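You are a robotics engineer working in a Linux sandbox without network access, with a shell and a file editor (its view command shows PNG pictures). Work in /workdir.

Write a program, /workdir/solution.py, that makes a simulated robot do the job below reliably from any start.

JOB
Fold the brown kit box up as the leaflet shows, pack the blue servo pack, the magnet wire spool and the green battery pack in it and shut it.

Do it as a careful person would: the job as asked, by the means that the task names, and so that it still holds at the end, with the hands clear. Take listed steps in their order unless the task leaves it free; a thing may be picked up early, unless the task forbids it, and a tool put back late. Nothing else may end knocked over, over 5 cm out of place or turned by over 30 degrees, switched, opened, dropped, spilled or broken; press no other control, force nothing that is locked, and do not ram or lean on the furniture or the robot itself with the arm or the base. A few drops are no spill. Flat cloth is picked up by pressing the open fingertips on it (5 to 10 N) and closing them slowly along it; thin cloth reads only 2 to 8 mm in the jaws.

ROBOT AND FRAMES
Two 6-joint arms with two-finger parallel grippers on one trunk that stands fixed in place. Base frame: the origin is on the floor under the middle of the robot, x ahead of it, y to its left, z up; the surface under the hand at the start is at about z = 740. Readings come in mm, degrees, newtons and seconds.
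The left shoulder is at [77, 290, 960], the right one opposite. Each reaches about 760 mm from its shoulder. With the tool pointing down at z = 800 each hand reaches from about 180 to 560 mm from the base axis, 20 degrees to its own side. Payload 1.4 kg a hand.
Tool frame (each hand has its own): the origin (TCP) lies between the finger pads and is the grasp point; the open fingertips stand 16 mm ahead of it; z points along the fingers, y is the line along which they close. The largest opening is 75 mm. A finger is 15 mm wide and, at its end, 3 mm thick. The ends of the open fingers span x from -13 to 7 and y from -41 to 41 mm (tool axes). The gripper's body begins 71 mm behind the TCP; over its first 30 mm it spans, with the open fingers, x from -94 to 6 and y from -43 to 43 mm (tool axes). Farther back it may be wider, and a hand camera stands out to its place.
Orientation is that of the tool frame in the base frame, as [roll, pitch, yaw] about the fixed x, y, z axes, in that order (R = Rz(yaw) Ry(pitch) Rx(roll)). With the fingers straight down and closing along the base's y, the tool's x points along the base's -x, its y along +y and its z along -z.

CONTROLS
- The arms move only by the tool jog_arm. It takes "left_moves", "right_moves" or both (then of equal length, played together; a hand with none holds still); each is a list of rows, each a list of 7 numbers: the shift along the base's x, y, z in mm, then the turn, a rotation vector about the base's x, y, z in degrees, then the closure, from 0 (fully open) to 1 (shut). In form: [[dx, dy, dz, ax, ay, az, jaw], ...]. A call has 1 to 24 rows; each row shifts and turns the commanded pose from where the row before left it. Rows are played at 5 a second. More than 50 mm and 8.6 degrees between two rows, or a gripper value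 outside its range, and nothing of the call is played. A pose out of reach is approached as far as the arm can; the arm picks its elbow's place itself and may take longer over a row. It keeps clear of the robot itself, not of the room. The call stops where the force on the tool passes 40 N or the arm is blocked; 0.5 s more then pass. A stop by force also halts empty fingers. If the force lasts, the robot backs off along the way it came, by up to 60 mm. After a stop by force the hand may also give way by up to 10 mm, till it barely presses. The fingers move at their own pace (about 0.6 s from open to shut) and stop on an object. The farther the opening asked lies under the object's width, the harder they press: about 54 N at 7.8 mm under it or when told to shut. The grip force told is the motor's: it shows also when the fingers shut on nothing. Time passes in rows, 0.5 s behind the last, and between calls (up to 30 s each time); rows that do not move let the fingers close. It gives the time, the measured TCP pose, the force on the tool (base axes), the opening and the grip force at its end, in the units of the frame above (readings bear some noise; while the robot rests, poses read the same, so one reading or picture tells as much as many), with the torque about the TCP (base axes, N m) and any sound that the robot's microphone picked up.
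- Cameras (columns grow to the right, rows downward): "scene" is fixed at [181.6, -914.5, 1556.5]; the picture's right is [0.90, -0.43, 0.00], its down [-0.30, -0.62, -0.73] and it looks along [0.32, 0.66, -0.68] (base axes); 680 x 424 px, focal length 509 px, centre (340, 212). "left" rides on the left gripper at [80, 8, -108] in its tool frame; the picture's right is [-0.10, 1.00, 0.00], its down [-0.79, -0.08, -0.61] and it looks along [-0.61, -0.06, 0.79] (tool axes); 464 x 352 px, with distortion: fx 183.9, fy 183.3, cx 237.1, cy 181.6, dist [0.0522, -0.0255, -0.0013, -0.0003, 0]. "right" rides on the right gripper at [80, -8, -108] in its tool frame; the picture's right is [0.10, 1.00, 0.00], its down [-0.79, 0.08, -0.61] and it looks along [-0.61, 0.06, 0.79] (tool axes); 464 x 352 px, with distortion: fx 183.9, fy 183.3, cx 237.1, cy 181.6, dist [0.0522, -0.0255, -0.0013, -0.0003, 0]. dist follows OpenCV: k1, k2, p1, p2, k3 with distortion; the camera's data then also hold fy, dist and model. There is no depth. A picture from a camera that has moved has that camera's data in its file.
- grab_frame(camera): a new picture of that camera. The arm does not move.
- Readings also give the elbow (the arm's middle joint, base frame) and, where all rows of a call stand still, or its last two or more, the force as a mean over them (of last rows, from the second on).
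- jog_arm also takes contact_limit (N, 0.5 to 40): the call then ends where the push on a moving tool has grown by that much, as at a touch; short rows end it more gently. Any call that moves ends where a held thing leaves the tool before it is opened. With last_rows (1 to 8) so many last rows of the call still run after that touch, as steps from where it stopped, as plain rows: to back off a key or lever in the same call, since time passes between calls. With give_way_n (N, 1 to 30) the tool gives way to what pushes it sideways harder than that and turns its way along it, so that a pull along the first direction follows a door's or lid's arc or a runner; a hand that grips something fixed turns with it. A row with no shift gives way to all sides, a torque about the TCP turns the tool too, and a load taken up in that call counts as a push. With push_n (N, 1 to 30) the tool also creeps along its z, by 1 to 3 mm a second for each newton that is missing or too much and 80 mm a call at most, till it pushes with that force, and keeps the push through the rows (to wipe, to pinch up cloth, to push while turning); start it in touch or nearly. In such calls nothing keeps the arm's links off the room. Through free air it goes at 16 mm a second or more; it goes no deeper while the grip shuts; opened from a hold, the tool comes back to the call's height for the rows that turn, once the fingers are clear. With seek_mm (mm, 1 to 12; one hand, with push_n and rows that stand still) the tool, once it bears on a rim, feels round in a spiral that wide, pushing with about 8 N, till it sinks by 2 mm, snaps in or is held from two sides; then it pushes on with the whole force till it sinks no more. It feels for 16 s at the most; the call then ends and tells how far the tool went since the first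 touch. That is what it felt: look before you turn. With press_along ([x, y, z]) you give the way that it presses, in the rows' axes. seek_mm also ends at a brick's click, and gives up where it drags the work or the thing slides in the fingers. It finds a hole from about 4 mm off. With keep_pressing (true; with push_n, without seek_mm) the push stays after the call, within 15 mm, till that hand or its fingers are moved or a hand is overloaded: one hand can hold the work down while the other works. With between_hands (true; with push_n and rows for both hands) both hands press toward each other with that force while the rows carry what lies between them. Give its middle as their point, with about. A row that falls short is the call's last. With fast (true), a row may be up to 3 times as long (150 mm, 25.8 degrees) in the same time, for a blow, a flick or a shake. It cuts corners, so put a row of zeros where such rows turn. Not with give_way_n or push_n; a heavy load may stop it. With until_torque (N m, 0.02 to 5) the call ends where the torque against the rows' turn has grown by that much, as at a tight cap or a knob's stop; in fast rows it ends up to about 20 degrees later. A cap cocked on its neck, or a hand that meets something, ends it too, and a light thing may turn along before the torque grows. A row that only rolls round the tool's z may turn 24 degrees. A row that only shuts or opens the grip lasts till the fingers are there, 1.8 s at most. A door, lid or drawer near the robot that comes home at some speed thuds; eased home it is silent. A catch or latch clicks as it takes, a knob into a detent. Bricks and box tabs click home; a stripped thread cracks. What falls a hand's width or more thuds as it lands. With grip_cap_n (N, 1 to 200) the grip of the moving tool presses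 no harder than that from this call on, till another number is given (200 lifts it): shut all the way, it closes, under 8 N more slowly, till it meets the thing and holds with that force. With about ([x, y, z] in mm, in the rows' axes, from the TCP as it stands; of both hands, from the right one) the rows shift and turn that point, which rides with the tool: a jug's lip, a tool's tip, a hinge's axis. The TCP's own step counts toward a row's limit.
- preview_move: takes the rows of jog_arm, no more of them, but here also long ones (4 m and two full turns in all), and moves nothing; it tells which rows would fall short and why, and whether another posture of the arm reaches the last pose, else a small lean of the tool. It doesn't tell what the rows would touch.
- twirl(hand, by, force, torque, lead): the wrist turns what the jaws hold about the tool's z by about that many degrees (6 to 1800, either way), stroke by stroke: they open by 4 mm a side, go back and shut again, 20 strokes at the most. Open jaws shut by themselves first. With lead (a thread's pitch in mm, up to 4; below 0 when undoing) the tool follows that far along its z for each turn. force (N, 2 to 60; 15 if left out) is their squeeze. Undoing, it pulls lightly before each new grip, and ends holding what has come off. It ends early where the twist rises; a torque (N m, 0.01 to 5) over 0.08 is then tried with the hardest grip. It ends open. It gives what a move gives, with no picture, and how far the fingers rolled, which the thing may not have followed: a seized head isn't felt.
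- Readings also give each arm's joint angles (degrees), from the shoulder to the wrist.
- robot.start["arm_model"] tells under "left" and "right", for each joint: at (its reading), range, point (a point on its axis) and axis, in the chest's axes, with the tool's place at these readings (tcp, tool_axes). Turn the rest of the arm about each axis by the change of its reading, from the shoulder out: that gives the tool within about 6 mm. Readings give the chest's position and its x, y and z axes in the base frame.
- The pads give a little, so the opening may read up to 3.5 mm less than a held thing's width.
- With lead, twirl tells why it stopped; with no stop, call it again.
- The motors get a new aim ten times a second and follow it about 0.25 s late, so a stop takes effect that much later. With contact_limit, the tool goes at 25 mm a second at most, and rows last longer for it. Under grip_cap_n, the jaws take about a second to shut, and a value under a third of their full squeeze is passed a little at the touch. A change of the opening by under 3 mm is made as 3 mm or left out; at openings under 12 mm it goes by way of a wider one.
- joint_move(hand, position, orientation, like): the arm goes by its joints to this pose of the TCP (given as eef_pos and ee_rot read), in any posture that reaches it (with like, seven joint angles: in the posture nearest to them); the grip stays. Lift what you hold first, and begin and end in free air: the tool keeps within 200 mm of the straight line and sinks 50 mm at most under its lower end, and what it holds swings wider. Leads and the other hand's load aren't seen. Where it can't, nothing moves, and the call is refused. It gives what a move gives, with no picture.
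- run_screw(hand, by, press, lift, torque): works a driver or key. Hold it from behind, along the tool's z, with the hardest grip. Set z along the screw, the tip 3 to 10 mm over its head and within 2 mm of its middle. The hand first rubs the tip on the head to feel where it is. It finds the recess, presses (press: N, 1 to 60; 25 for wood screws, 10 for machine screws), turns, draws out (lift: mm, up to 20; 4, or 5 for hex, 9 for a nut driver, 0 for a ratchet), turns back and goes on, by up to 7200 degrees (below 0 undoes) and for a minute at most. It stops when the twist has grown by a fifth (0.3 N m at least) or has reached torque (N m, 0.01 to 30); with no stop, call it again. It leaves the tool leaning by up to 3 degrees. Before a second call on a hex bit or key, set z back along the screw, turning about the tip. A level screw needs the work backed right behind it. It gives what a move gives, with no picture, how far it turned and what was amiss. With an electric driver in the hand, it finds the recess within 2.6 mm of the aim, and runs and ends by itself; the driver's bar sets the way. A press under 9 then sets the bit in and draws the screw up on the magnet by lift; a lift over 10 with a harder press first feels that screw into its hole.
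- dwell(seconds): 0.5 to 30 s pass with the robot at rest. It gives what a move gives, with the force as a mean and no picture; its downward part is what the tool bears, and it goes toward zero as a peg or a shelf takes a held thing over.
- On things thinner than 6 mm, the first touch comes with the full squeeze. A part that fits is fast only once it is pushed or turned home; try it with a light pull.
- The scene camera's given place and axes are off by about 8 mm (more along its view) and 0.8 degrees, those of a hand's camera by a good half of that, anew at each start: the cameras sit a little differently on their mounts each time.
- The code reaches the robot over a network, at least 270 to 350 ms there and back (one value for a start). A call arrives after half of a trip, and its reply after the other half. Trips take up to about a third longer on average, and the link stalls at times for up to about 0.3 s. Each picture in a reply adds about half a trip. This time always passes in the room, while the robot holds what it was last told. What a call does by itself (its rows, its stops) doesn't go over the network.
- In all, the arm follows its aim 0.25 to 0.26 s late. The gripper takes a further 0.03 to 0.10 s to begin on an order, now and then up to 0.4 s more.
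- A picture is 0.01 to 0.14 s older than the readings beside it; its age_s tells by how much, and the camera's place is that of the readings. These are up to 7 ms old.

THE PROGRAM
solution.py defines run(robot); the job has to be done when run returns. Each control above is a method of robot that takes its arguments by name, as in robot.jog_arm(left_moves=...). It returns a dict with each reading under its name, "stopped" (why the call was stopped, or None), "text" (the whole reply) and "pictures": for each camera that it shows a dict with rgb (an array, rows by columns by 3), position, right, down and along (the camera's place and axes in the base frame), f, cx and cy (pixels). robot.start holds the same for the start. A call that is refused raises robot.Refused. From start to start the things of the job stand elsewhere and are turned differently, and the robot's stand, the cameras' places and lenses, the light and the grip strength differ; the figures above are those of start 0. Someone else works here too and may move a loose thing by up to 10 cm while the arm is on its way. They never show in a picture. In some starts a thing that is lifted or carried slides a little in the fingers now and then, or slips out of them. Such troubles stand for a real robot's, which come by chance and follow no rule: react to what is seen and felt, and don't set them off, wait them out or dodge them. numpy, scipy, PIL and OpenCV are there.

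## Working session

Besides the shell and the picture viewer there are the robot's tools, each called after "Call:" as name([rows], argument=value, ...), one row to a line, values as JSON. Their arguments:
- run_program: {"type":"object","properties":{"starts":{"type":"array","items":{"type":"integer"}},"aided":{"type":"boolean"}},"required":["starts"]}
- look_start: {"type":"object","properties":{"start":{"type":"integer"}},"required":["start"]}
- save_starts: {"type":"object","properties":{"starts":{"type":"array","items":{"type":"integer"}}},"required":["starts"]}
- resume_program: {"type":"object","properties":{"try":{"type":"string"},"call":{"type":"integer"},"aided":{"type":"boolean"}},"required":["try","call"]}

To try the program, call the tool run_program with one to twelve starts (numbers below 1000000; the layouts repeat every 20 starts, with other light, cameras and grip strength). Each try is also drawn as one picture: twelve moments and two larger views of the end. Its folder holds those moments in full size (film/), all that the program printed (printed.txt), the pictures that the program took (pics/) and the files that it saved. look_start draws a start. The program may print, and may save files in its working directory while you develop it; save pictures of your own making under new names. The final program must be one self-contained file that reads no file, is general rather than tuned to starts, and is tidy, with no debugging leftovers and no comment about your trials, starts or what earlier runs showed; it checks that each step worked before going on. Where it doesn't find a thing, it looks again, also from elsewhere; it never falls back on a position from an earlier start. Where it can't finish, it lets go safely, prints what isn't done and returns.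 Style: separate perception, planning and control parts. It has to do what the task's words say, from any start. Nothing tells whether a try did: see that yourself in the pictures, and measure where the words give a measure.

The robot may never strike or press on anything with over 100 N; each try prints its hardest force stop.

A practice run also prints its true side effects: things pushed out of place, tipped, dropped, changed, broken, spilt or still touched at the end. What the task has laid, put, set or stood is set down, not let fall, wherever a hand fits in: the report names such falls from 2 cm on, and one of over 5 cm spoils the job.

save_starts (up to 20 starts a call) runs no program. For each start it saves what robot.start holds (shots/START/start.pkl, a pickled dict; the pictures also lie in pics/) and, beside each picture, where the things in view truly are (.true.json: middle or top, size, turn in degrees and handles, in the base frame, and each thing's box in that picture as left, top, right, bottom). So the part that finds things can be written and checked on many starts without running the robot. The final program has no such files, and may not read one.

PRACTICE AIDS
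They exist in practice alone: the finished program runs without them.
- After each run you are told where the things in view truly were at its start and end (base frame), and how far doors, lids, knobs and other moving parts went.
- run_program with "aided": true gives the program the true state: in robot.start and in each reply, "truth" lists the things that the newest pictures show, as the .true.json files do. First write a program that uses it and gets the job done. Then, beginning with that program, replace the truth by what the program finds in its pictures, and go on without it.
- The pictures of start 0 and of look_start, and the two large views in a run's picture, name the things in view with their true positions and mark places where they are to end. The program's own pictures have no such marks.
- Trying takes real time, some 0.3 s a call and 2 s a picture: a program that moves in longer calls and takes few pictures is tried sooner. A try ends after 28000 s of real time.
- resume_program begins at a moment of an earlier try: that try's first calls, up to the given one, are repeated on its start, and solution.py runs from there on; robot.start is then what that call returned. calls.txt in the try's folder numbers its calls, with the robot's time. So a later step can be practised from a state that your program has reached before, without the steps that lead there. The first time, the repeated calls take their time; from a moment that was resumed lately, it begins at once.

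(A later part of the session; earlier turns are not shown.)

```bash
cd /workdir && cat src/e1_room.py
```

```text
# =====================================================================================================
# Planning: room for the arms
# =====================================================================================================

HOVER = 72.0           # height at which a fingertip clears the walls
AMPLE_ROOM, FAIR_ROOM, LEAST_ROOM = 24.0, 10.0, -12.0
MOST_LEAD = 110.0      # the robot takes an aim much farther from the tool than this for a blocked arm
REST = {"left": (vec(290, 345, 925), tool_axes(0)), "right": (vec(290, -345, 925), tool_axes(0))}
NOTHING = np.zeros((0, 3))


def other_hand(hand):
    return "left" if hand == "right" else "right"


@dataclass
class Site:
    """The arms, the frame in which poses are given, and what is in the way."""
    chains: dict
    frame: Frame
    slabs: list


@dataclass
class Pose:
    """A point of the hand at a place, where it pushes with a force.  load outlines a part between the jaws."""
    place: np.ndarray
    axes: np.ndarray
    point: np.ndarray
    gap: float = 0.0
    force: np.ndarray = None
    load: np.ndarray = None

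    @property
    def push(self):
        return ZERO if self.force is None else self.force

    def raised(self, height):
        return Pose(self.place * vec(1, 1, 0) + height * Z, self.axes, self.point, self.gap)

    def backed(self, way):
        """Drawn back along the fingers."""
        return Pose(self.place - way * self.axes[..., 2], self.axes, self.point, self.gap)

    def tool(self, frame):
        """The TCP's pose in the base frame."""
        return frame.to_base(self.place - apply(self.axes, self.point)), frame.axes @ self.axes

    def moved(self, old, new):
        """This pose of the old frame, given in the new one."""
        return Pose(new.from_base(old.to_base(self.place)), turn(Z, old.yaw - new.yaw) @ self.axes, self.point, self.gap)


@dataclass
class Stance:
    """A hand, the values chosen for its step, the room that is left, and the balls that its arm passes through."""
    hand: str
    values: tuple
    room: float
    balls: np.ndarray


class Step:
    """Something that a hand does.  poses(kind, *values) lists poses that it passes through; each value has a range
    (least, best, most, the room that it is worth to stay at the best)."""
    hands, kinds, ranges = HANDS, (0, 180), ()

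    def poses(self, kind, *values):
        raise NotImplementedError

    def cost(self, values):
        low, best, high, worth = vec(*self.ranges).T
        return (worth * ((values - best) / np.maximum(high - best, best - low)) ** 2).sum(-1)


def finger_point(axes, direction, gap):
    """The tip (tool frame) of the finger that stands on this side of the hand."""
    side = np.sign(np.sum(axes[..., 1] * direction, -1))
    return FINGERTIP + side[..., None] * Y * gap / 2


def finger_outline(gap):
    """Points on the wedge-shaped fingers, in the tool frame; the first two are their tips."""
    return vec(*[FINGERTIP + side * (gap / 2 + 2) * Y for side in (-1, 1)],
               *[(7 - share * 1.15 * h, side * (gap / 2 + back * (3 + 0.36 * h)), 16 - h)
                 for h in (14, 28, 42, 56, 70, 85) for share in (0, 0.5, 1) for side in (-1, 1) for back in (0, 1)])


def room_to_slabs(slabs, points, radii=0.0):
    return reduce(np.minimum, [(slab.room(points) - radii).min(-1) for slab in slabs], np.full(points.shape[:-2], 99.0))


def arm_clearance(slabs, position, axes, outline, balls):
    """How far an arm and the outline of its hand stay from the slabs and, but for the fingertips, from the table."""
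    points = np.concatenate([position[..., None, :] + outline @ np.swapaxes(axes, -1, -2), balls[..., BEHIND_FINGERS, :]], -2)
    radii = np.r_[np.zeros(len(outline)), BALLS[BEHIND_FINGERS, 4]]
    return np.minimum(room_to_slabs(slabs, points, radii), (points[..., 2] - radii - TABLE_Z)[..., 2:].min(-1))


def assess(site, hand, pose):
    """The room that a pose leaves, and the balls that outline the arm as it is aimed and as it stands."""
    chain, (position, axes) = site.chains[hand], pose.tool(site.frame)
    q, reach = chain.solve(position, axes)
    aim = q + chain.deflection(q, site.frame.to_base(pose.place), apply(site.frame.axes, pose.push))
    balls = chain.balls(np.stack([aim, q]))
    clearance = arm_clearance(site.slabs, position, axes, finger_outline(pose.gap), balls[1])
    if pose.load is not None:
        clearance = np.minimum(clearance, room_to_slabs(site.slabs, site.frame.to_base(pose.load)))
    lead = norm(chain.tcp(aim)[0] - position)
    rooms = [reach + 10, joint_room(aim), *room_to_shelf(balls), AMPLE_ROOM + (MOST_LEAD - 15 - lead) / 4, 12 + 2 * clearance]
    return np.min(rooms, 0), balls


def room_for(site, step, hand, kind, values, avoid=()):
    """The room that a step leaves for a stack of values; avoid lists the other arm's balls in its poses."""
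    rooms, balls = zip(*[assess(site, hand, pose) for pose in step.poses(kind, *values.T)])
    rooms += tuple(room_between(own, other[:, None]).min(0) for own in balls for other in avoid)
    return np.minimum(reduce(np.minimum, rooms), AMPLE_ROOM)


def choose(site, step, hands=None, avoid=()):
    """The stance that suits a step best."""
    low, _, high, _ = vec(*step.ranges).T
    options = [(*search(lambda values: room_for(site, step, hand, kind, values, avoid) - step.cost(values), low, high, 20 + 20 * len(low)),
                hand, kind) for hand in hands or step.hands for kind in step.kinds]
    found, _, hand, kind = max(options, key=lambda option: option[1])
    values = (kind, *map(np.asarray, found))
    return Stance(hand, values, room_for(site, step, hand, kind, found[None], avoid)[0],
                  np.array([assess(site, hand, pose)[1] for pose in step.poses(*values)]))


def rate_stations(site, steps, stations):
    """How well the worst of some steps could be done with the box at each station (x, y, yaw)."""
    site = Site(site.chains, station_frame(stations), site.slabs)
    merits = [np.full(len(stations), AMPLE_ROOM)]
    for step in steps:
        low, _, high, _ = vec(*step.ranges).T
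        shares = np.stack([np.arange(12) / 11, (np.arange(12) * 0.382 + 0.5) % 1], -1)
        values = low + (high - low) * shares[:, ::-1][:, -len(low):]
        merits.append(np.max([room_for(site, step, hand, kind, values) - step.cost(values)
                              for hand in step.hands for kind in step.kinds], (0, 2)))
    return np.min(merits, 0)


def station_frame(stations):
    return Frame((stations * vec(1, 1, 0) + TABLE_Z * Z)[..., None, :], stations[..., 2:])


def choose_station(site, outline, steps, later=()):
    """A frame to which the box can be slid, with more room for steps and if it may be for later ones; None if
    it is best left where it is."""
    here = np.r_[site.frame.origin[:2], site.frame.yaw][None]

    def free(stations, count):
        path = site.frame.toward(station_frame(stations), vec(0, 0.25, 0.5, 0.75, 1)[:, None, None])
        rooms = np.array([room_to_slabs([slab], path.to_base(outline)) for slab in site.slabs])
        return stations[((rooms.min(1) > np.minimum(rooms[:, 0], 2) - 3) & (rooms[:, -1] > 2)).all(0)][:count]

    def merit(stations):
        way = site.frame.apart(station_frame(stations))[:, 0]
        return rate_stations(site, steps, stations) + 0.3 * np.maximum(rate_stations(site, later, stations), -10) - way / 80

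    if rate_stations(site, steps, here)[0] >= FAIR_ROOM:
        return None
    random = np.random.default_rng(0)
    stations = np.vstack([here, free(random.uniform((280, -130, -25), (440, 160, 35), (4000, 3)), 70)])
    best = stations[np.argsort(-merit(stations))[:5]]
    stations = np.vstack([here, best, free(best[random.integers(len(best), size=300)] + random.normal(size=(300, 3)) * (10, 14, 4), 45)])
    merits = merit(stations)
    x, y, yaw = stations[merits.argmax()]
    return Frame(vec(x, y, TABLE_Z), yaw) if merits.max() > merits[0] + 3 else None


def plan_route(site, hand, start, goal, other, outline):
    """Postures that lead from start to goal, over the slabs and around the other arm's balls; None if there are
    none.  outline holds the points of the fingers and of what they carry."""
    chain, lifts = site.chains[hand], np.arange(0, 170, 12.0)
    rest = chain.joints(*REST[hand])
    routes = []
    for via in ([], [(start + goal + 2 * rest) / 4], [np.r_[(goal + rest)[:3] / 2, goal[3:]]], [rest]):
        corners = [start, *via, goal]
        position, axes = chain.tcp(np.vstack([np.linspace(a, b, 14, endpoint=False) for a, b in zip(corners, corners[1:])] + [goal]))
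        way = np.r_[0, np.cumsum(norm(np.diff(position, axis=0)))]
        q, reach = chain.solve(position + scaled(Z, lifts)[:, None], axes)
        balls = chain.balls(q)
        clearance = arm_clearance(site.slabs, position + scaled(Z, lifts)[:, None], axes, outline, balls)
        wanted = 4 + 14 * ramp(np.minimum(way, way[-1] - way), 10, 70)
        rooms = np.min([reach + 18, room_between(balls, other), room_to_shelf(balls) + 4, 12 + 2 * (clearance - wanted)], 0)
        needed = lifts[np.minimum(rooms, 12).argmax(0)]
        lift = (needed - 0.8 * np.maximum(np.abs(way - way[:, None]) - 15, 0)).max(1)
        room = rooms[np.searchsorted(lifts, lift - 1), np.arange(len(way))][2:-2].min()
        routes.append((min(room, 12) - way[-1] / 300, room, np.vstack([chain.joints(position + scaled(Z, lift), axes), goal])))
        if room >= 12:
            break
    _, room, route = max(routes, key=lambda option: option[0])
    return route if room > LEAST_ROOM else None


def viewpoints(site, hand, spot, other):
    """Poses from which a hand's camera can look at a spot."""
    poses = [Pose(spot * vec(1, 1, 0) + apply(turn(Z, yaw), vec(-back, 0, height)), tool_axes(yaw), FINGERTIP, FULL_GAP)
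             for yaw in range(-140, 141, 40) for back, height in ((0, 105), (80, 125), (60, 205))]
    rated = [(pose, *assess(site, hand, pose)) for pose in poses]
    return [pose for pose, room, balls in rated if min(room - 8, room_between(balls[1], other)) > FAIR_ROOM]
```

```bash
cd /workdir && cat src/e2_steps.py
```

```text
# =====================================================================================================
# Planning: the poses of the steps, in the box frame
# =====================================================================================================

@dataclass(frozen=True)
class Crease(Step):
    """A crease that is folded from the flat.  spot is its middle, out points along the flap.  Card springs back,
    so once it rests above steep it is bent to overfold, and has to come to rest at enough."""
    panel: str
    spot: np.ndarray
    out: np.ndarray
    length: float
    half_span: float
    overfold: float
    enough: float
    steep: float = 34.0
    light_grip: float = 8.0
    firm_grip: float = 16.0
    widest: float = 99.0

    @property
    def ranges(self):
        return (-self.half_span, 0, self.half_span, 1), (-28, 0, 28, 7)

    @property
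    def along(self):
        return np.cross(Z, self.out)

    def radial(self, angle):
        return self.out * cos(angle) + Z * sin(angle)

    def normal(self, angle):
        return Z * cos(angle) - self.out * sin(angle)

    def pose(self, facing, slide, roll, inside, lean, gap, force=None):
        """The jaws across the crease, the inner fingertip on the card, the hand leant the way that the flap folds."""
        axes = turn(self.out, roll) @ tool_axes(heading(self.along) + facing)
        place = self.spot - inside * self.out + scaled(self.along, slide) + CARD * Z
        return Pose(place, turn(-self.along, lean) @ axes, finger_point(axes, -self.out, gap), gap, force)

    def poses(self, *values):
        inside = FULL_GAP - 8 - self.length
        return [self.pose(*values, inside, 0, FULL_GAP).raised(HOVER), self.pose(*values, inside, 0, FULL_GAP, -24 * Z - 6 * self.out),
                self.pose(*values, 10, 40, 50, -22 * Z - 6 * self.out), self.pose(*values, inside + 10, 47, 25, -14 * Z)]


PAD_REACH = 32.0    # how far up a finger the edge of a flap may lie


def planting(c, start):
    """How far inside a crease the fingertip is planted, for the jaws to span a flap that stands at this angle."""
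    rise = c.length * sin(start)
    span = np.sqrt((FULL_GAP - 8) ** 2 - rise ** 2 + min(rise, PAD_REACH) ** 2)
    return min(span - max(c.length * cos(start), 0) - CARD * sin(start), c.length, c.widest)


def lifting_path(c, inside, start, steep):
    """Angles, leans and openings that lift a flap between a planted fingertip and the other finger's pad, with its
    edge sticking to the pad, until the hand can lean no farther or the flap stands steep to the jaws."""
    angle = np.arange(start, 170.0)
    x, z = inside + c.length * cos(angle), c.length * sin(angle)
    held = min(z[0], PAD_REACH)
    gap = np.sqrt(np.maximum(x * x + z * z - held ** 2, 1))
    lean = np.degrees(np.arctan2(z, x) - np.arctan2(held, gap))
    count = max(np.argmax((lean > 45) | (angle - lean > steep) | (angle > c.overfold)), 1)
    return angle[:count], lean[:count], gap[:count]


def bending_path(c, inside, start, first_lean):
    """The same for pushing a steep flap over by closing the jaws."""
    angle = np.linspace(start, c.overfold, 40)
    lean = np.interp(angle, (start, (start + c.overfold) / 2), (first_lean, 42))
    between = angle - lean
    on_pad = inside * cos(lean) + c.length * cos(between) + CARD * sin(between)
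    on_tip = (inside * sin(angle) + CARD) / np.maximum(sin(between), 0.3)
    return angle, lean, np.minimum.accumulate(np.where(between < 90, on_pad, on_tip))


def in_rows(path):
    """A path's values at even steps that the hand can follow."""
    _, leans, gaps = path
    way = np.cumsum(np.maximum(np.diff(leans, prepend=leans[0]) / 4, -np.diff(gaps, prepend=gaps[0]) / 4))
    return [[np.interp(step, way, values) for values in path] for step in np.linspace(0, way[-1], int(way[-1]) + 2)[1:]]


class Pinch:
    """One stroke on a flap that stands at the angle start.  A fingertip is planted inside the crease, and the other
    finger lifts the flap's edge as the jaws close and the hand leans; a flap that is steep enough is then pushed
    right over.  Its paths list angle, lean and opening."""

    def __init__(self, c, start):
        self.crease, self.flat, bend = c, start < 8, start > c.steep
        self.inside = 10 if self.flat else planting(c, start)
        lifting = lifting_path(c, self.inside, start, 55 if bend else 70)
        self.first, self.lifting = [path[0] for path in lifting], in_rows(lifting)
        self.bending = in_rows(bending_path(c, self.inside, *self.lifting[-1][:2])) if bend else []
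        self.rest = max(sprung_back((self.lifting + self.bending)[-1][0]), start)


def sprung_back(angle):
    """Where a crease comes to rest after it was bent to an angle."""
    return 0.6 * (angle - 13)


EAR_OVERFOLD, EAR_ENOUGH = 166.0, 83.0


@dataclass(frozen=True)
class Ear(Step):
    """An ear of a standing side wall; side and end tell at which corner of the box."""
    panel: str
    side: int
    end: int
    kinds, ranges = (90, -90), ((0, 0, 45, 10),)

    @property
    def wall(self):
        return PANELS[self.panel].parent

    def pose(self, facing, head_start, angle, wall=86.0, gap=0.0):
        """The ear between the fingers.  The hand may begin turned ahead of the ear, to spare its wrist."""
        sense = self.side * self.end
        tilt = turn(self.side * Y, 90 - wall)
        away = self.end * facing > 0
        place = vec(0, self.end * 71.2, 29) + apply(turn(Z, sense * angle), self.end * (42 if away else 50) * Y)
        axes = tool_axes(facing + sense * np.maximum(min(angle, 158), head_start))
        return Pose(vec(self.side * 84, 0, 0) + apply(tilt, place), tilt @ axes, FINGERTIP, gap)

    def poses(self, *values):
        return [self.pose(*values, 0).raised(HOVER)] + [self.pose(*values, angle) for angle in (0, 45, 75, 105, 135, EAR_OVERFOLD)]


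class Roll(Step):
    """The front wall is raised by one finger, and the other takes the creased inner wall down over the ears."""
    crease = Crease("front wall", vec(0, 74.5, CARD / 2), Y, 52, 12, 90, 85)
    ranges = (-10, 0, 10, 4), (-20, 0, 20, 10)
    lean = 38.0

    def pose(self, facing, slide, roll, place, lean, gap, force=None):
        axes = turn(Y, roll) @ tool_axes(facing)
        return Pose(place + scaled(X, slide), turn(-X, lean) @ axes, finger_point(axes, Y, gap), gap, force)

    def raising(self, values, angle, extra=0.0):
        c = self.crease
        corner = c.spot + c.length * c.radial(angle) - CARD / 2 * c.normal(angle)
        overlap = min(max(corner[2] - 1, 0) / cos(self.lean), 21)
        force = (np.interp(angle, (20, 50, 80), (3.5, 4, 5.5)) + extra) * c.normal(angle) - np.interp(angle, (20, 65), (5, 1)) * c.radial(angle)
        return self.pose(*values, corner - overlap * c.radial(max(angle, 90 - self.lean)), self.lean, FULL_GAP, force)

    def beside(self, values, angle):
        pose = self.raising(values, angle)
        return Pose(pose.place + np.interp(angle, (0, 30), (32, 14)) * Y, pose.axes, pose.point, pose.gap)

    def tucking(self, values, share, extra=0.0):
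        out, height, lean, gap, push, down = (np.interp(share, range(7), steps) for steps in (
            (84, 83, 81, 78, 76.5, 76, 76), (31, 30, 29, 27, 20, 10, 9), (self.lean, self.lean, 20, 0, 0, 0, 10),
            (FULL_GAP, 54, 46, 35, 26, 24, 9), (5, 4, 3, 3, 3, 2, 0), (0, 1, 5, 7, 5, 2, 0)))
        return self.pose(*values, vec(0, out, height), lean, gap, -(push + extra) * Y - down * Z)

    def poses(self, *values):
        return [self.beside(values, 0).raised(HOVER), self.beside(values, 0), self.raising(values, 0), self.raising(values, 50),
                self.tucking(values, 1), self.tucking(values, 5)]


class Lid(Step):
    """The back wall and the lid.  angle is the sum of their folds; the back wall stops at a right angle."""
    hands, ranges = ("right",), ((-35, 0, 35, 4),)

    @staticmethod
    def radial(angle):
        return vec(0, -cos(angle), sin(angle))

    @staticmethod
    def normal(angle):
        return vec(0, sin(angle), cos(angle))

    def corner(self, angle):
        wall = min(max(angle - 8, 0.8 * angle), 90)
        return vec(0, -74.5, CARD / 2) + 49.2 * self.radial(wall) + 139 * self.radial(angle)

    def lifting(self, values, angle, flap, shut=True):
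        """The creased flap between the jaws.  The hand stays upright until the flap is, too."""
        facing, slide = values
        width = 24 * max(cos(angle + flap), 0)
        place = self.corner(angle) + 16 * self.radial(angle + flap) - width / 2 * Y + scaled(X, slide)
        force = (1.0 * self.normal(angle) + 3.0 * self.radial(angle)) * (angle > 0)
        return Pose(place, turn(-X, np.clip(angle + flap - 90, 0, 24)) @ tool_axes(facing), FINGERTIP, 0 if shut else width + 28, force)

    def pushing(self, values, angle, clear=0.0):
        """The lid's front corner between the open jaws, with the hind finger on its outside."""
        facing, slide = values
        lean, overlap, gap = (np.interp(angle, (52, 110, 156), steps) for steps in ((-38, -30, -16), (25, 25, 48), (75, 75, 68)))
        axes = turn(-X, lean) @ tool_axes(facing)
        place = self.corner(angle) - overlap * self.radial(max(angle, 52)) - (CARD / 2 + clear) * self.normal(max(angle, 52))
        return Pose(place + scaled(X, slide), axes, finger_point(axes, -Y, gap), gap, 1.5 * self.normal(angle) * (clear == 0))

    def tucking(self, values, angle, flap, down, lift, force):
        """The fore finger on the flap, this far down from its crease, and the hind finger by lift above the lid."""
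        facing, slide = values
        corner = self.corner(angle)
        fore = corner + down * self.radial(angle + flap) - CARD / 2 * self.normal(angle + flap)
        span = fore - (corner - 44 * self.radial(angle) - (CARD / 2 + lift) * self.normal(angle))
        axes = turn(-X, np.degrees(np.arctan2(-span[2], span[1]))) @ tool_axes(facing)
        return Pose(fore + scaled(X, slide), axes, finger_point(axes, Y, norm(span)), norm(span), force)

    def tucking_path(self, values, flap):
        """From a flap that rests at this angle to one that has its edge behind the front wall."""
        return [self.tucking(values, angle, bend, down, lift, vec(0, -push, -press)) for angle, bend, down, lift, push, press in (
            (134, flap, 29, 0, 0, 1), (140, flap + 12, 30, 5, 0, 1.5), (146, (flap + 105) / 2, 31, 5, 1, 1.5), (152, 88, 32, 4, 1.5, 1.5),
            (156, 98, 33, 2, 2, 1), (159, 102, 33, 0, 2, 1), (162, 104, 28, -2, 2, 2), (166, 102, 20, -3, 1.5, 2))]

    def pressing(self, values, angle, force=ZERO):
        facing, slide = values
        axes = turn(X, 8) @ tool_axes(facing)
        place = self.corner(angle) - 40 * self.radial(angle) - CARD / 2 * self.normal(angle)
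        return Pose(place + scaled(X, slide), axes, finger_point(axes, -Y, 60), 60, 2 * self.normal(angle) + force)


class LidLifting(Lid):
    def poses(self, *values):
        return [self.lifting(values, 0, 47, False).raised(HOVER), self.lifting(values, 0, 47), self.lifting(values, 56, 47)]


class LidRaising(Lid):
    def poses(self, *values):
        return [self.pushing(values, 20, 15).backed(60), self.pushing(values, 20, 15), self.pushing(values, 108)]


class LidShutting(Lid):
    def poses(self, *values):
        return [self.pushing(values, 42, 15).backed(60), self.pushing(values, 42, 15), self.pushing(values, 110),
                self.tucking(values, 159, 100, 33, 0, -2 * Y), self.pressing(values, 180)]


@dataclass(frozen=True)
class Hold(Step):
    """The shut fingers press the card down, within spread of a spot; the kind tells the spot's y."""
    kinds: tuple = field()
    spread: tuple
    force: float

    @property
    def ranges(self):
        return [(-s, 0, s, 3) for s in self.spread] + [(-170, 0, 170, 1), (-28, 0, 28, 4), (-28, 0, 28, 4)]

    def poses(self, spot, x, y, yaw, lean_x, lean_y):
        pose = Pose(scaled(X, x) + scaled(Y, spot + y) + CARD * Z, tool_axes(yaw, scaled(X, lean_x) + scaled(Y, lean_y)),
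                    FINGERTIP, 0, -self.force * Z)
        return [pose.raised(HOVER), pose]


@dataclass(frozen=True)
class Tow(Step):
    """A standing flap is pinched, and the box slid from one frame to another.  The kind tells the flap's crease,
    its angle, and which way the hand faces."""
    kinds: tuple = field()
    start: Frame
    goal: Frame
    ranges = (-25, 0, 25, 3), (-25, 0, 25, 5)

    def grip(self, kind, slide, lean, shut=True):
        c, angle, facing = kind
        height = max(c.length * sin(angle) - 18, 12)
        face, edge = height * cos(angle) / sin(angle), c.length * cos(angle)
        place = c.spot + (face + edge) / 2 * c.out + scaled(c.along, slide) + height * Z
        return Pose(place, tool_axes(heading(c.along) + facing) @ turn(Y, lean), FINGERTIP, 0 if shut else abs(edge - face) + 32)

    def poses(self, *values):
        astride = self.grip(*values, False)
        arrived = astride.moved(self.goal, self.start)
        return [astride.raised(HOVER), astride, arrived, arrived.raised(HOVER)]


@dataclass(frozen=True)
class Carry(Step):
    """A part is taken from one frame and set down near another, with a margin round it; the kind tells how the jaws
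    are turned to it at either.  The hand leans about the line of closing, and at first a little across it."""
    part: Part
    source: Frame
    target: Frame
    leeway: tuple
    margin: float
    kinds: tuple = field()

    @property
    def ranges(self):
        along, across, turning = self.leeway
        spin = (-180, 0, 180, 0) if self.part.round else (-6, 0, 6, 3)
        return (-25, 0, 52, 8), (-7, 0, 7, 8), spin, (-along, 0, along, 6), (-across, 0, across, 6), (-turning, 0, turning, 4)

    def grip(self, place, yaw, lean, cross, gap):
        ahead = apply(turn(Z, yaw), -X)
        axes = turn(ahead, cross) @ tool_axes(yaw) @ turn(Y, -lean)
        tips = place - scaled(ahead, 8 * np.tan(np.radians(lean - 25))) + scaled(Z, 4 + gap / 2 * np.abs(sin(cross)))
        return Pose(tips, axes, FINGERTIP, gap)

    def taking(self, kind, lean, cross, spin, *_):
        """In the source's frame."""
        return self.grip(ZERO, kind[0] + spin, lean, cross, min(self.part.span(kind[0]) + 24, FULL_GAP))

    def setting(self, kind, lean, _cross, _spin, x, y, yaw):
        """In the target's frame."""
        place = scaled(X, x) + scaled(Y, y)
        pose = self.grip(place, kind[1] + yaw, lean, 0 * lean, self.part.span(kind[0]) + 9)
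        foot, out = self.part.outline()
        pose.load = place[..., None, :] + apply(turn(Z, yaw + kind[1] - kind[0])[..., None, :, :], foot + self.margin * out) + 10 * Z
        return pose

    def arrival(self, kind, *values):
        """The part's frame in the target's when it has been set down."""
        *_, x, y, yaw = values
        return Frame(vec(x, y, 0), float(yaw) + kind[1] - kind[0])

    def poses(self, *values):
        taking, setting = self.taking(*values).moved(self.source, self.target), self.setting(*values)
        return [taking.raised(HOVER), taking, setting.raised(HOVER + 8), setting]


def plan_carry(site, part, source, berth):
    """The carry that takes a part to its berth, and its stance.  A part that is too far off or ill turned for that
    is first brought nearer."""
    def rated(carry, hands=None):
        return carry, choose(Site(site.chains, carry.target, site.slabs), carry, hands)

    across = ((0, 0), (0, 180)) if part.round else ((0, 0), (0, 180), (180, 0), (180, 180))
    direct = rated(Carry(part, source, berth, (4, 4, 60 if part.round else 6), 0, across))
    if direct[1].room > 6:
        return direct
    options = [direct]
    if room_to_slabs(site.slabs, berth.to_base(part.outline()[0] + 10 * Z)) < -4:
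        middle = berth.carrying(part.berth.relative(Frame(CARD * Z, 0)))
        options.append(rated(Carry(part, source, middle, (48, 34, 90), 2, across)))
    for hand in HANDS:
        way = (source.origin - SHOULDER[hand]) * vec(1, 1, 0)
        nearer = Frame(source.origin - way * (1 - min(460 / norm(way), 0.9)), source.yaw)
        for facings in ((0, 180), (90, 270))[:2 - part.round]:
            options.append(rated(Carry(part, source, nearer, (60, 60, 60), 18, tuple((f, f) for f in facings)), [hand]))
    return max(options, key=lambda option: min(option[1].room, 16) - 9 * (option[0].kinds[0][0] == 90))
```

```bash
cd /workdir && cat src/f1_ctrl.py src/f2_hands.py
```

```text
# =====================================================================================================
# Control: soft arms that are steered by a place and a force
# =====================================================================================================

SHORTFALL_LIMIT = 15.0


class Stopped(Exception):
    """The robot ended a move early or could not follow it."""


class Arm:
    """Collects the rows of one arm.  Places, axes and forces are given in self.frame, the box frame as this
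    arm's own camera last saw it.  The aim is set off from the goal by what friction and the force take."""

    def __init__(self, rig, chain):
        self.rig, self.chain, self.hand, self.nominal = rig, chain, chain.hand, Chain(chain.hand)
        self.frame, self.point, self.gap = BASE, FINGERTIP, FULL_GAP
        self.load = NOTHING
        self.lag_up, self.lag_down = JOINT_FRICTION.copy(), -JOINT_FRICTION
        self.take_up()
        self.unsure = True

    def take_up(self, command=None):
        """Start anew from the measured pose.  The command is the robot's commanded pose, in its own reckoning."""
        self.q = self.read_joints()
        self.position, self.axes = self.chain.tcp(self.q)
        self.command = command or read_pose(self.rig.reading, self.hand)
        self.lag = self.nominal.joints(*self.command) - self.q
        self.force, self.torque, self.rows, self.unsure = ZERO, ZERO, [], False

    def read_joints(self):
        return self.nominal.joints(*read_pose(self.rig.reading, self.hand))

    def measured(self):
        return self.chain.tcp(self.read_joints())

    @property
    def balls(self):
        return self.chain.balls(self.q)

    @property
    def tip(self):
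        position, axes = self.measured()
        return self.frame.from_base(position + axes @ self.point)

    @property
    def attitude(self):
        return self.frame.axes.T @ self.measured()[1]

    @property
    def goal(self):
        return self.frame.from_base(self.position + self.axes @ self.point)

    @property
    def width(self):
        return self.rig.reading[self.hand + "_gripper_width"]

    @property
    def felt(self):
        return self.frame.axes.T @ vec(*self.rig.reading[self.hand + "_contact_force"])

    def move(self, place=None, axes=None, force=None, gap=None, point=None, torque=None, rows=None, step=25.0):
        """Take the working point straight to a place while all else (the torque is in N mm) changes evenly."""
        start = (self.position + self.axes @ self.point, self.force, self.torque, self.point, self.gap)
        end = (None if place is None else self.frame.to_base(place), None if force is None else self.frame.axes @ force,
               None if torque is None else self.frame.axes @ torque, point, gap)
        change = [0 * a if b is None else b - a for a, b in zip(start, end)]
        axes0, spin = self.axes, ZERO if axes is None else turn_of(self.frame.axes @ axes @ self.axes.T)
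        rows = rows or int(np.ceil(max(norm(change[0]) / step, norm(spin) / 6, norm(change[1]) / 8, 1)))
        for share in np.arange(1, rows + 1) / rows:
            place, self.force, self.torque, self.point, self.gap = (a + share * b for a, b in zip(start, change))
            self.axes = turn(spin, share) @ axes0
            self.position = place - self.axes @ self.point
            self.add_row(self.chain.joints(self.position, self.axes))
        return self

    def go(self, pose, **options):
        return self.move(pose.place, pose.axes, **{"force": pose.push, "gap": pose.gap, "point": pose.point, **options})

    def jaws(self, gap):
        """From the next row on, ask for this opening."""
        self.gap = float(np.clip(gap, 0, FULL_GAP))
        return self

    def shift(self, way, **options):
        return self.move(self.goal + way, **options)

    def glide(self, route):
        """Pass through postures at an even pace."""
        route = np.vstack([self.q, route])
        steps = np.maximum(norm(np.diff(self.chain.tcp(route)[0], axis=0)) / 32, np.abs(np.diff(route, axis=0)).max(-1) / 7.5)
        way = np.r_[0, np.cumsum(steps + 1e-6)]
        for along in np.linspace(0, way[-1], int(way[-1]) + 2)[1:]:
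            self.add_row(vec(*[np.interp(along, way, joint) for joint in route.T]))
        self.position, self.axes = self.chain.tcp(self.q)
        return self

    def wait(self, rows):
        return self.move(rows=rows)

    def add_row(self, q):
        self.lag = np.clip(self.lag + 6 * (q - self.q), self.lag_down, self.lag_up)
        self.q = q
        push = self.chain.deflection(q, self.position + self.axes @ self.point, self.force, self.torque)
        lead = norm(self.chain.tcp(q + self.lag + push)[0] - self.chain.tcp(q)[0])
        aim = self.nominal.tcp(q + self.lag + push * min(1, MOST_LEAD / (lead + 1)))
        self.rows.append((*aim, 1.0 if len(self.load) else np.clip(1 - self.gap / FULL_GAP, 0, 1)))

    def learn_friction(self):
        """After a free move, fit the allowance for friction and sag to where the joints came to rest."""
        lag = self.q + self.lag - self.read_joints()
        up, down = self.lag >= self.lag_up - 1e-6, self.lag <= self.lag_down + 1e-6
        miss = np.clip(np.where(up, lag - self.lag_up, np.where(down, lag - self.lag_down, 0)), -1, 1)
        self.lag_down = self.lag_down + np.where(down, 0.7, 0.25) * miss
        self.lag_up = np.maximum(self.lag_up + np.where(up, 0.7, 0.25) * miss, self.lag_down + 0.2)


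class Rig:
    """The two arms and their link to the robot."""

    def __init__(self, robot, chains):
        self.robot, self.reading = robot, robot.start
        self.arms = {hand: Arm(self, chain) for hand, chain in chains.items()}
        self.clicked = False

    def __getitem__(self, hand):
        return self.arms[hand]

    def call(self, control, **arguments):
        try:
            self.reading = control(**arguments)
        except self.robot.Refused as refusal:
            for arm in self.arms.values():
                arm.unsure = True
            raise Stopped(str(refusal)) from refusal

    def play(self, settle=False, **options):
        """Send the collected rows; with settle, the arms end at rest in free air.  Card that slips along the
        fingers makes the robot stop as if it had lost a thing; the rest of the rows is then sent again."""
        arms = [arm for arm in self.arms.values() if arm.rows]
        count = max([len(arm.rows) + 2 * settle for arm in arms], default=0)
        aims = [{arm.hand: arm.rows[min(k, len(arm.rows) - 1)] for arm in arms} for k in range(count)]
        for arm in arms:
            arm.rows = []
        while aims:
            moves, reached = self.cut_rows(aims)
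            self.call(self.robot.jog_arm, **{hand + "_moves": rows for hand, rows in moves.items()}, **options)
            stop = self.reading["stopped"]
            self.clicked |= "click" in str(self.reading.get("heard"))
            if stop and ("left the tool" not in stop or any(len(arm.load) for arm in arms)):
                for arm in arms:
                    arm.take_up()
                raise Stopped(stop)
            for arm in arms:
                arm.command = read_pose(self.reading, arm.hand) if stop else arm.command
                self.check_reach(arm)
            row = re.search(r"row (\d+)", stop or "")
            aims = aims[reached[int(row.group(1)) - 1]:] if row else aims[reached[-1] + 1:]
        for arm in arms:
            if settle and not arm.force.any() and not arm.unsure:
                arm.learn_friction()

    def cut_rows(self, aims):
        """The rows of one call, and for each row the number of the aim that it leads to."""
        moves, reached = {hand: [] for hand in aims[0]}, []
        for k, aim in enumerate(aims):
            steps = {hand: (position - self[hand].command[0], turn_of(axes @ self[hand].command[1].T), closure)
                     for hand, (position, axes, closure) in aim.items()}
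            parts = int(np.ceil(max(1, *[max(norm(way) / 49, norm(spin) / 8.5) for way, spin, _ in steps.values()])))
            if len(reached) + parts > 24:
                break
            reached += [k] * parts
            for hand, (way, spin, closure) in steps.items():
                moves[hand] += [[float(v) for v in (*way / parts, *spin / parts, closure)]] * parts
                self[hand].command = aim[hand][:2]
        return moves, reached

    def check_reach(self, arm):
        notes = [str(note) for key, note in self.reading.items() if key.startswith(arm.hand + " hand out of reach")]
        if notes:
            arm.unsure = True
            if max(map(float, re.findall(r"short by ([\d.]+) mm", notes[0])), default=0) > SHORTFALL_LIMIT:
                raise Stopped("the %s hand fell short: %s" % (arm.hand, notes[0]))

    def pin_command(self, arm):
        """Make the robot's commanded pose known again; the arm has to be in free air."""
        position, axes = read_pose(self.reading, arm.hand)
        position = position + 5 * Z
        orientation = Rotation.from_matrix(axes).as_euler("xyz", degrees=True)
        self.call(self.robot.joint_move, hand=arm.hand, position=position.tolist(), orientation=orientation.tolist())
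        arm.take_up((position, axes))

    def travel(self, arm, pose, slabs):
        """Carry a hand through free air to a pose in its frame, over the slabs and around the other arm."""
        if arm.unsure:
            self.pin_command(arm)
        goal, reach = arm.chain.solve(*pose.tool(arm.frame))
        site = Site({arm.hand: arm.chain}, arm.frame, slabs)
        outline = np.vstack([finger_outline(pose.gap), arm.load])
        route = plan_route(site, arm.hand, arm.q, goal, self[other_hand(arm.hand)].balls, outline)
        if reach < LEAST_ROOM - 10 or route is None:
            raise Stopped("the %s hand finds no way to its place" % arm.hand)
        arm.point, arm.gap = pose.point, pose.gap
        arm.glide(route)
        self.play(settle=True)


# =====================================================================================================
# Control: strokes on the card and on the parts.  Each begins and ends with the hand in the air above them.
# =====================================================================================================

PRESS = 20.0
NO_CAP = 200


class Hands:
    def __init__(self, rig):
        self.rig = rig

    def press_down(self, arm, pose):
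        arm.go(pose.raised(22)).move(pose.place, step=10).move(force=pose.push)
        self.rig.play()

    def withdraw(self, arm):
        arm.move(force=ZERO, torque=ZERO).shift(max(HOVER - arm.goal[2], 10) * Z)
        self.rig.play()

    def let_go(self, arm):
        """Open the jaws a little, wherever they are, and draw them up out of the work."""
        arm.take_up(None if arm.unsure else arm.command)
        arm.jaws(arm.width + 16).wait(3).shift(-20 * arm.attitude[:, 2], step=10)
        arm.shift(np.clip(HOVER + 15 - arm.goal[2], 20, 80) * Z, step=15)
        self.rig.play(grip_cap_n=NO_CAP)

    def pinch_up(self, arm, pinch, values):
        def at(lean, gap, force=None):
            return c.pose(*values, pinch.inside, lean, gap, force)

        rig, c, (start, lean, gap) = self.rig, pinch.crease, pinch.first
        push, wide = -PRESS * Z - 3 * c.out, min(gap + CARD * sin(start) + 10, FULL_GAP)
        landing = at(lean - 2 * pinch.flat, wide)
        arm.go(landing.raised(max(arm.goal[2], 20))).go(landing.raised(15)).go(landing, step=7).wait(1)
        arm.move(force=push, torque=5 * pinch.flat * wide * c.along)
        arm.jaws(gap - 6).move(point=at(0, gap).point, rows=4)
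        rig.play(grip_cap_n=16)
        slope = np.degrees(np.arcsin(arm.attitude[2, 1])) * np.sign(arm.attitude[:, 1] @ c.out) - lean
        arm.move(torque=-330 * c.along, rows=1)
        for _, lean, gap in pinch.lifting:
            arm.go(at(lean + slope * (1 - lean / 60), gap, push), gap=max(gap - 12, 0), rows=1)
        arm.wait(1)
        rig.play(grip_cap_n=c.light_grip)
        if pinch.bending:
            for _, lean, gap in pinch.bending:
                arm.go(at(lean + slope * (1 - lean / 60), gap, push), gap=min(gap - 2, arm.gap), rows=1)
            arm.wait(8)
            rig.play(grip_cap_n=c.firm_grip)
        gap = min(pinch.inside + max(c.length * cos(pinch.rest), 0) + 14, FULL_GAP)
        arm.go(at(lean * 0.8, max(arm.width + 7, gap - 15), -9 * Z), torque=ZERO, rows=3)
        arm.go(at(6, gap).raised(8), rows=5).go(at(0, gap).raised(HOVER))
        rig.play(settle=True, grip_cap_n=NO_CAP)

    def tow(self, arm, tow, values):
        rig, frame = self.rig, arm.frame
        goal = Frame(tow.goal.origin + (frame.origin - tow.start.origin) * Z, tow.goal.yaw)
        astride = tow.grip(*values, False)
        arm.go(astride.raised(HOVER)).go(astride, step=14).go(tow.grip(*values), rows=3).wait(3)
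        rig.play(grip_cap_n=22)
        for share in np.linspace(0, 1, int(frame.apart(goal) / 10) + 3)[1:]:
            arm.frame = frame.toward(goal, share)
            arm.go(tow.grip(*values), rows=1)
        arm.wait(3).go(astride, rows=3).wait(1).go(astride.raised(HOVER))
        rig.play(settle=True, grip_cap_n=22)
        return goal

    def fold_ear(self, arm, ear, values, wall, start):
        """Take an ear between the fingers, turn it far past square, and bring it back."""
        def at(angle, wall=86.0, gap=0.0):
            return ear.pose(*values, angle, wall, gap)

        rig = self.rig
        head_start = max(float(values[1]), start)
        fork = 22 + 0.45 * (head_start - start)
        above = at(start, 88, fork)
        above.place = at(start, wall).place + ear.side * 2 * X
        arm.go(above.raised(60)).go(above, step=14)
        arm.go(at((start + head_start) / 2, 86, fork / 3), rows=2).go(at(head_start), rows=2).wait(2)
        rig.play(grip_cap_n=25)
        for angle in np.linspace(head_start, EAR_OVERFOLD, int((EAR_OVERFOLD - head_start) / 7.5) + 2)[1:]:
            arm.go(at(angle), rows=1)
        arm.wait(4)
        for angle in np.linspace(EAR_OVERFOLD, 92, 10)[1:]:
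            arm.go(at(angle), rows=1)
        rig.play()
        arm.go(at(90, 85, 26), rows=2).go(at(90, 87, 26).raised(HOVER))
        rig.play(settle=True, grip_cap_n=NO_CAP)

    def roll_over(self, arm, roll, values, start):
        """Raise the front wall, take the inner wall down over the ears, and squeeze its tabs into their slots."""
        rig, first, beside = self.rig, roll.raising(values, start), roll.beside(values, start)
        arm.go(beside.raised(max(beside.place[2], 25))).move(first.place + 10 * Y, step=8).go(first, force=-4 * Y - 2 * Z, rows=3)
        rig.play(grip_cap_n=NO_CAP)
        extra, angle = 0.0, start
        for aim in (45, 62, 74):
            for angle in np.linspace(angle, aim, int(abs(aim - angle) / 6) + 2)[1:]:
                arm.go(roll.raising(values, angle, extra), rows=1)
            rig.play()
            extra += np.clip(0.15 * (arm.goal - arm.tip) @ roll.crease.normal(angle), -1.5, 1.5)
        for share, rows in ((1, 4), (1.5, 3), (2, 3), (2.5, 3), (3, 3), (3.5, 3), (4, 3), (5, 3), (5.3, 2), (5.6, 2), (6, 2)):
            arm.go(roll.tucking(values, share, extra * (share < 4)), rows=rows)
            rig.play()
        arm.move(gap=0, rows=2)
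        rig.play()
        arm.go(roll.tucking(values, 5), gap=0, point=arm.point, rows=3)
        rig.play()
        arm.move(force=ZERO, rows=2).move(gap=24, rows=3).shift((HOVER - arm.goal[2]) * Z)
        rig.play(settle=True)

    def lift_lid(self, arm, lid, values, flap):
        """Lift the lid by its flap, far enough for it to stay off the table."""
        rig, astride = self.rig, lid.lifting(values, 0, flap, False)
        arm.go(astride.raised(HOVER)).go(astride, step=14).go(lid.lifting(values, 0, flap), rows=3).wait(3)
        rig.play(grip_cap_n=18)
        for angle in range(4, 60, 4):
            arm.go(lid.lifting(values, angle, flap), rows=1)
        for angle in range(50, 19, -6):
            arm.go(lid.lifting(values, angle, flap), force=ZERO, rows=1)
        rig.play()
        arm.jaws(60).wait(3).shift(50 * Z)
        rig.play(settle=True, grip_cap_n=NO_CAP)

    def push_lid(self, arm, lid, values, start, end):
        behind = lid.pushing(values, start - 4, 12)
        arm.go(behind.backed(60)).go(behind)
        for angle in np.linspace(start, end, int((end - start) / 5) + 2)[1:]:
            arm.go(lid.pushing(values, angle), rows=1)
        self.rig.play(grip_cap_n=NO_CAP)

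    def raise_lid(self, arm, lid, values, start):
        """Push the lid from behind until the back wall is square, and let it come back."""
        self.push_lid(arm, lid, values, start, 108)
        arm.wait(2)
        for angle in range(101, 50, -7):
            arm.go(lid.pushing(values, angle), force=ZERO, rows=1)
        arm.go(lid.pushing(values, 48, 15)).go(lid.pushing(values, 48, 15).backed(70))
        self.rig.play(settle=True)

    def shut_lid(self, arm, lid, values, start, flap):
        """Push the lid over with one finger, guide its flap behind the front wall with the other, and press it home."""
        self.push_lid(arm, lid, values, start, 132)
        for pose in lid.tucking_path(values, flap):
            arm.go(pose, rows=3).wait(1)
            self.rig.play()
        arm.go(lid.pressing(values, 170), rows=4).go(lid.pressing(values, 180, -3 * Z), rows=4).wait(2)
        self.rig.play()
        arm.move(force=Y - 8 * Z).wait(3)
        self.rig.play()
        arm.move(force=ZERO).shift(12 * Z).shift(70 * Z)
        self.rig.play(settle=True)

    def pick_up(self, arm, part, pose, span):
        """Tells whether the part is in the jaws; the arm's frame is the part's."""
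        rig, sink = self.rig, (pose.gap - span) / 2 * abs(pose.axes[2, 1])
        arm.go(pose.raised(40)).go(pose, step=10).wait(1)
        rig.play()
        if arm.tip[2] < pose.place[2] + 11:
            arm.jaws(0).shift(-sink * Z, rows=4).wait(3)
            rig.play(grip_cap_n=45)
        if not span - 6 < arm.width < span + 4 or arm.gap:
            arm.jaws(pose.gap).wait(3).go(pose.raised(HOVER))
            rig.play(settle=True)
            return False
        arm.load = (part.outline()[0] - pose.place) @ pose.axes + pose.point
        arm.shift(20 * Z, step=10)
        rig.play()
        return True

    def set_down(self, arm, pose):
        arm.go(pose.raised(max(arm.goal[2], 18))).go(pose.raised(18), step=18).go(pose, step=6).move(force=-2.5 * Z).wait(2)
        self.rig.play()
        arm.load = NOTHING
        arm.move(force=ZERO).wait(3).go(pose.raised(HOVER + 10), step=18)
        self.rig.play(settle=True)
```

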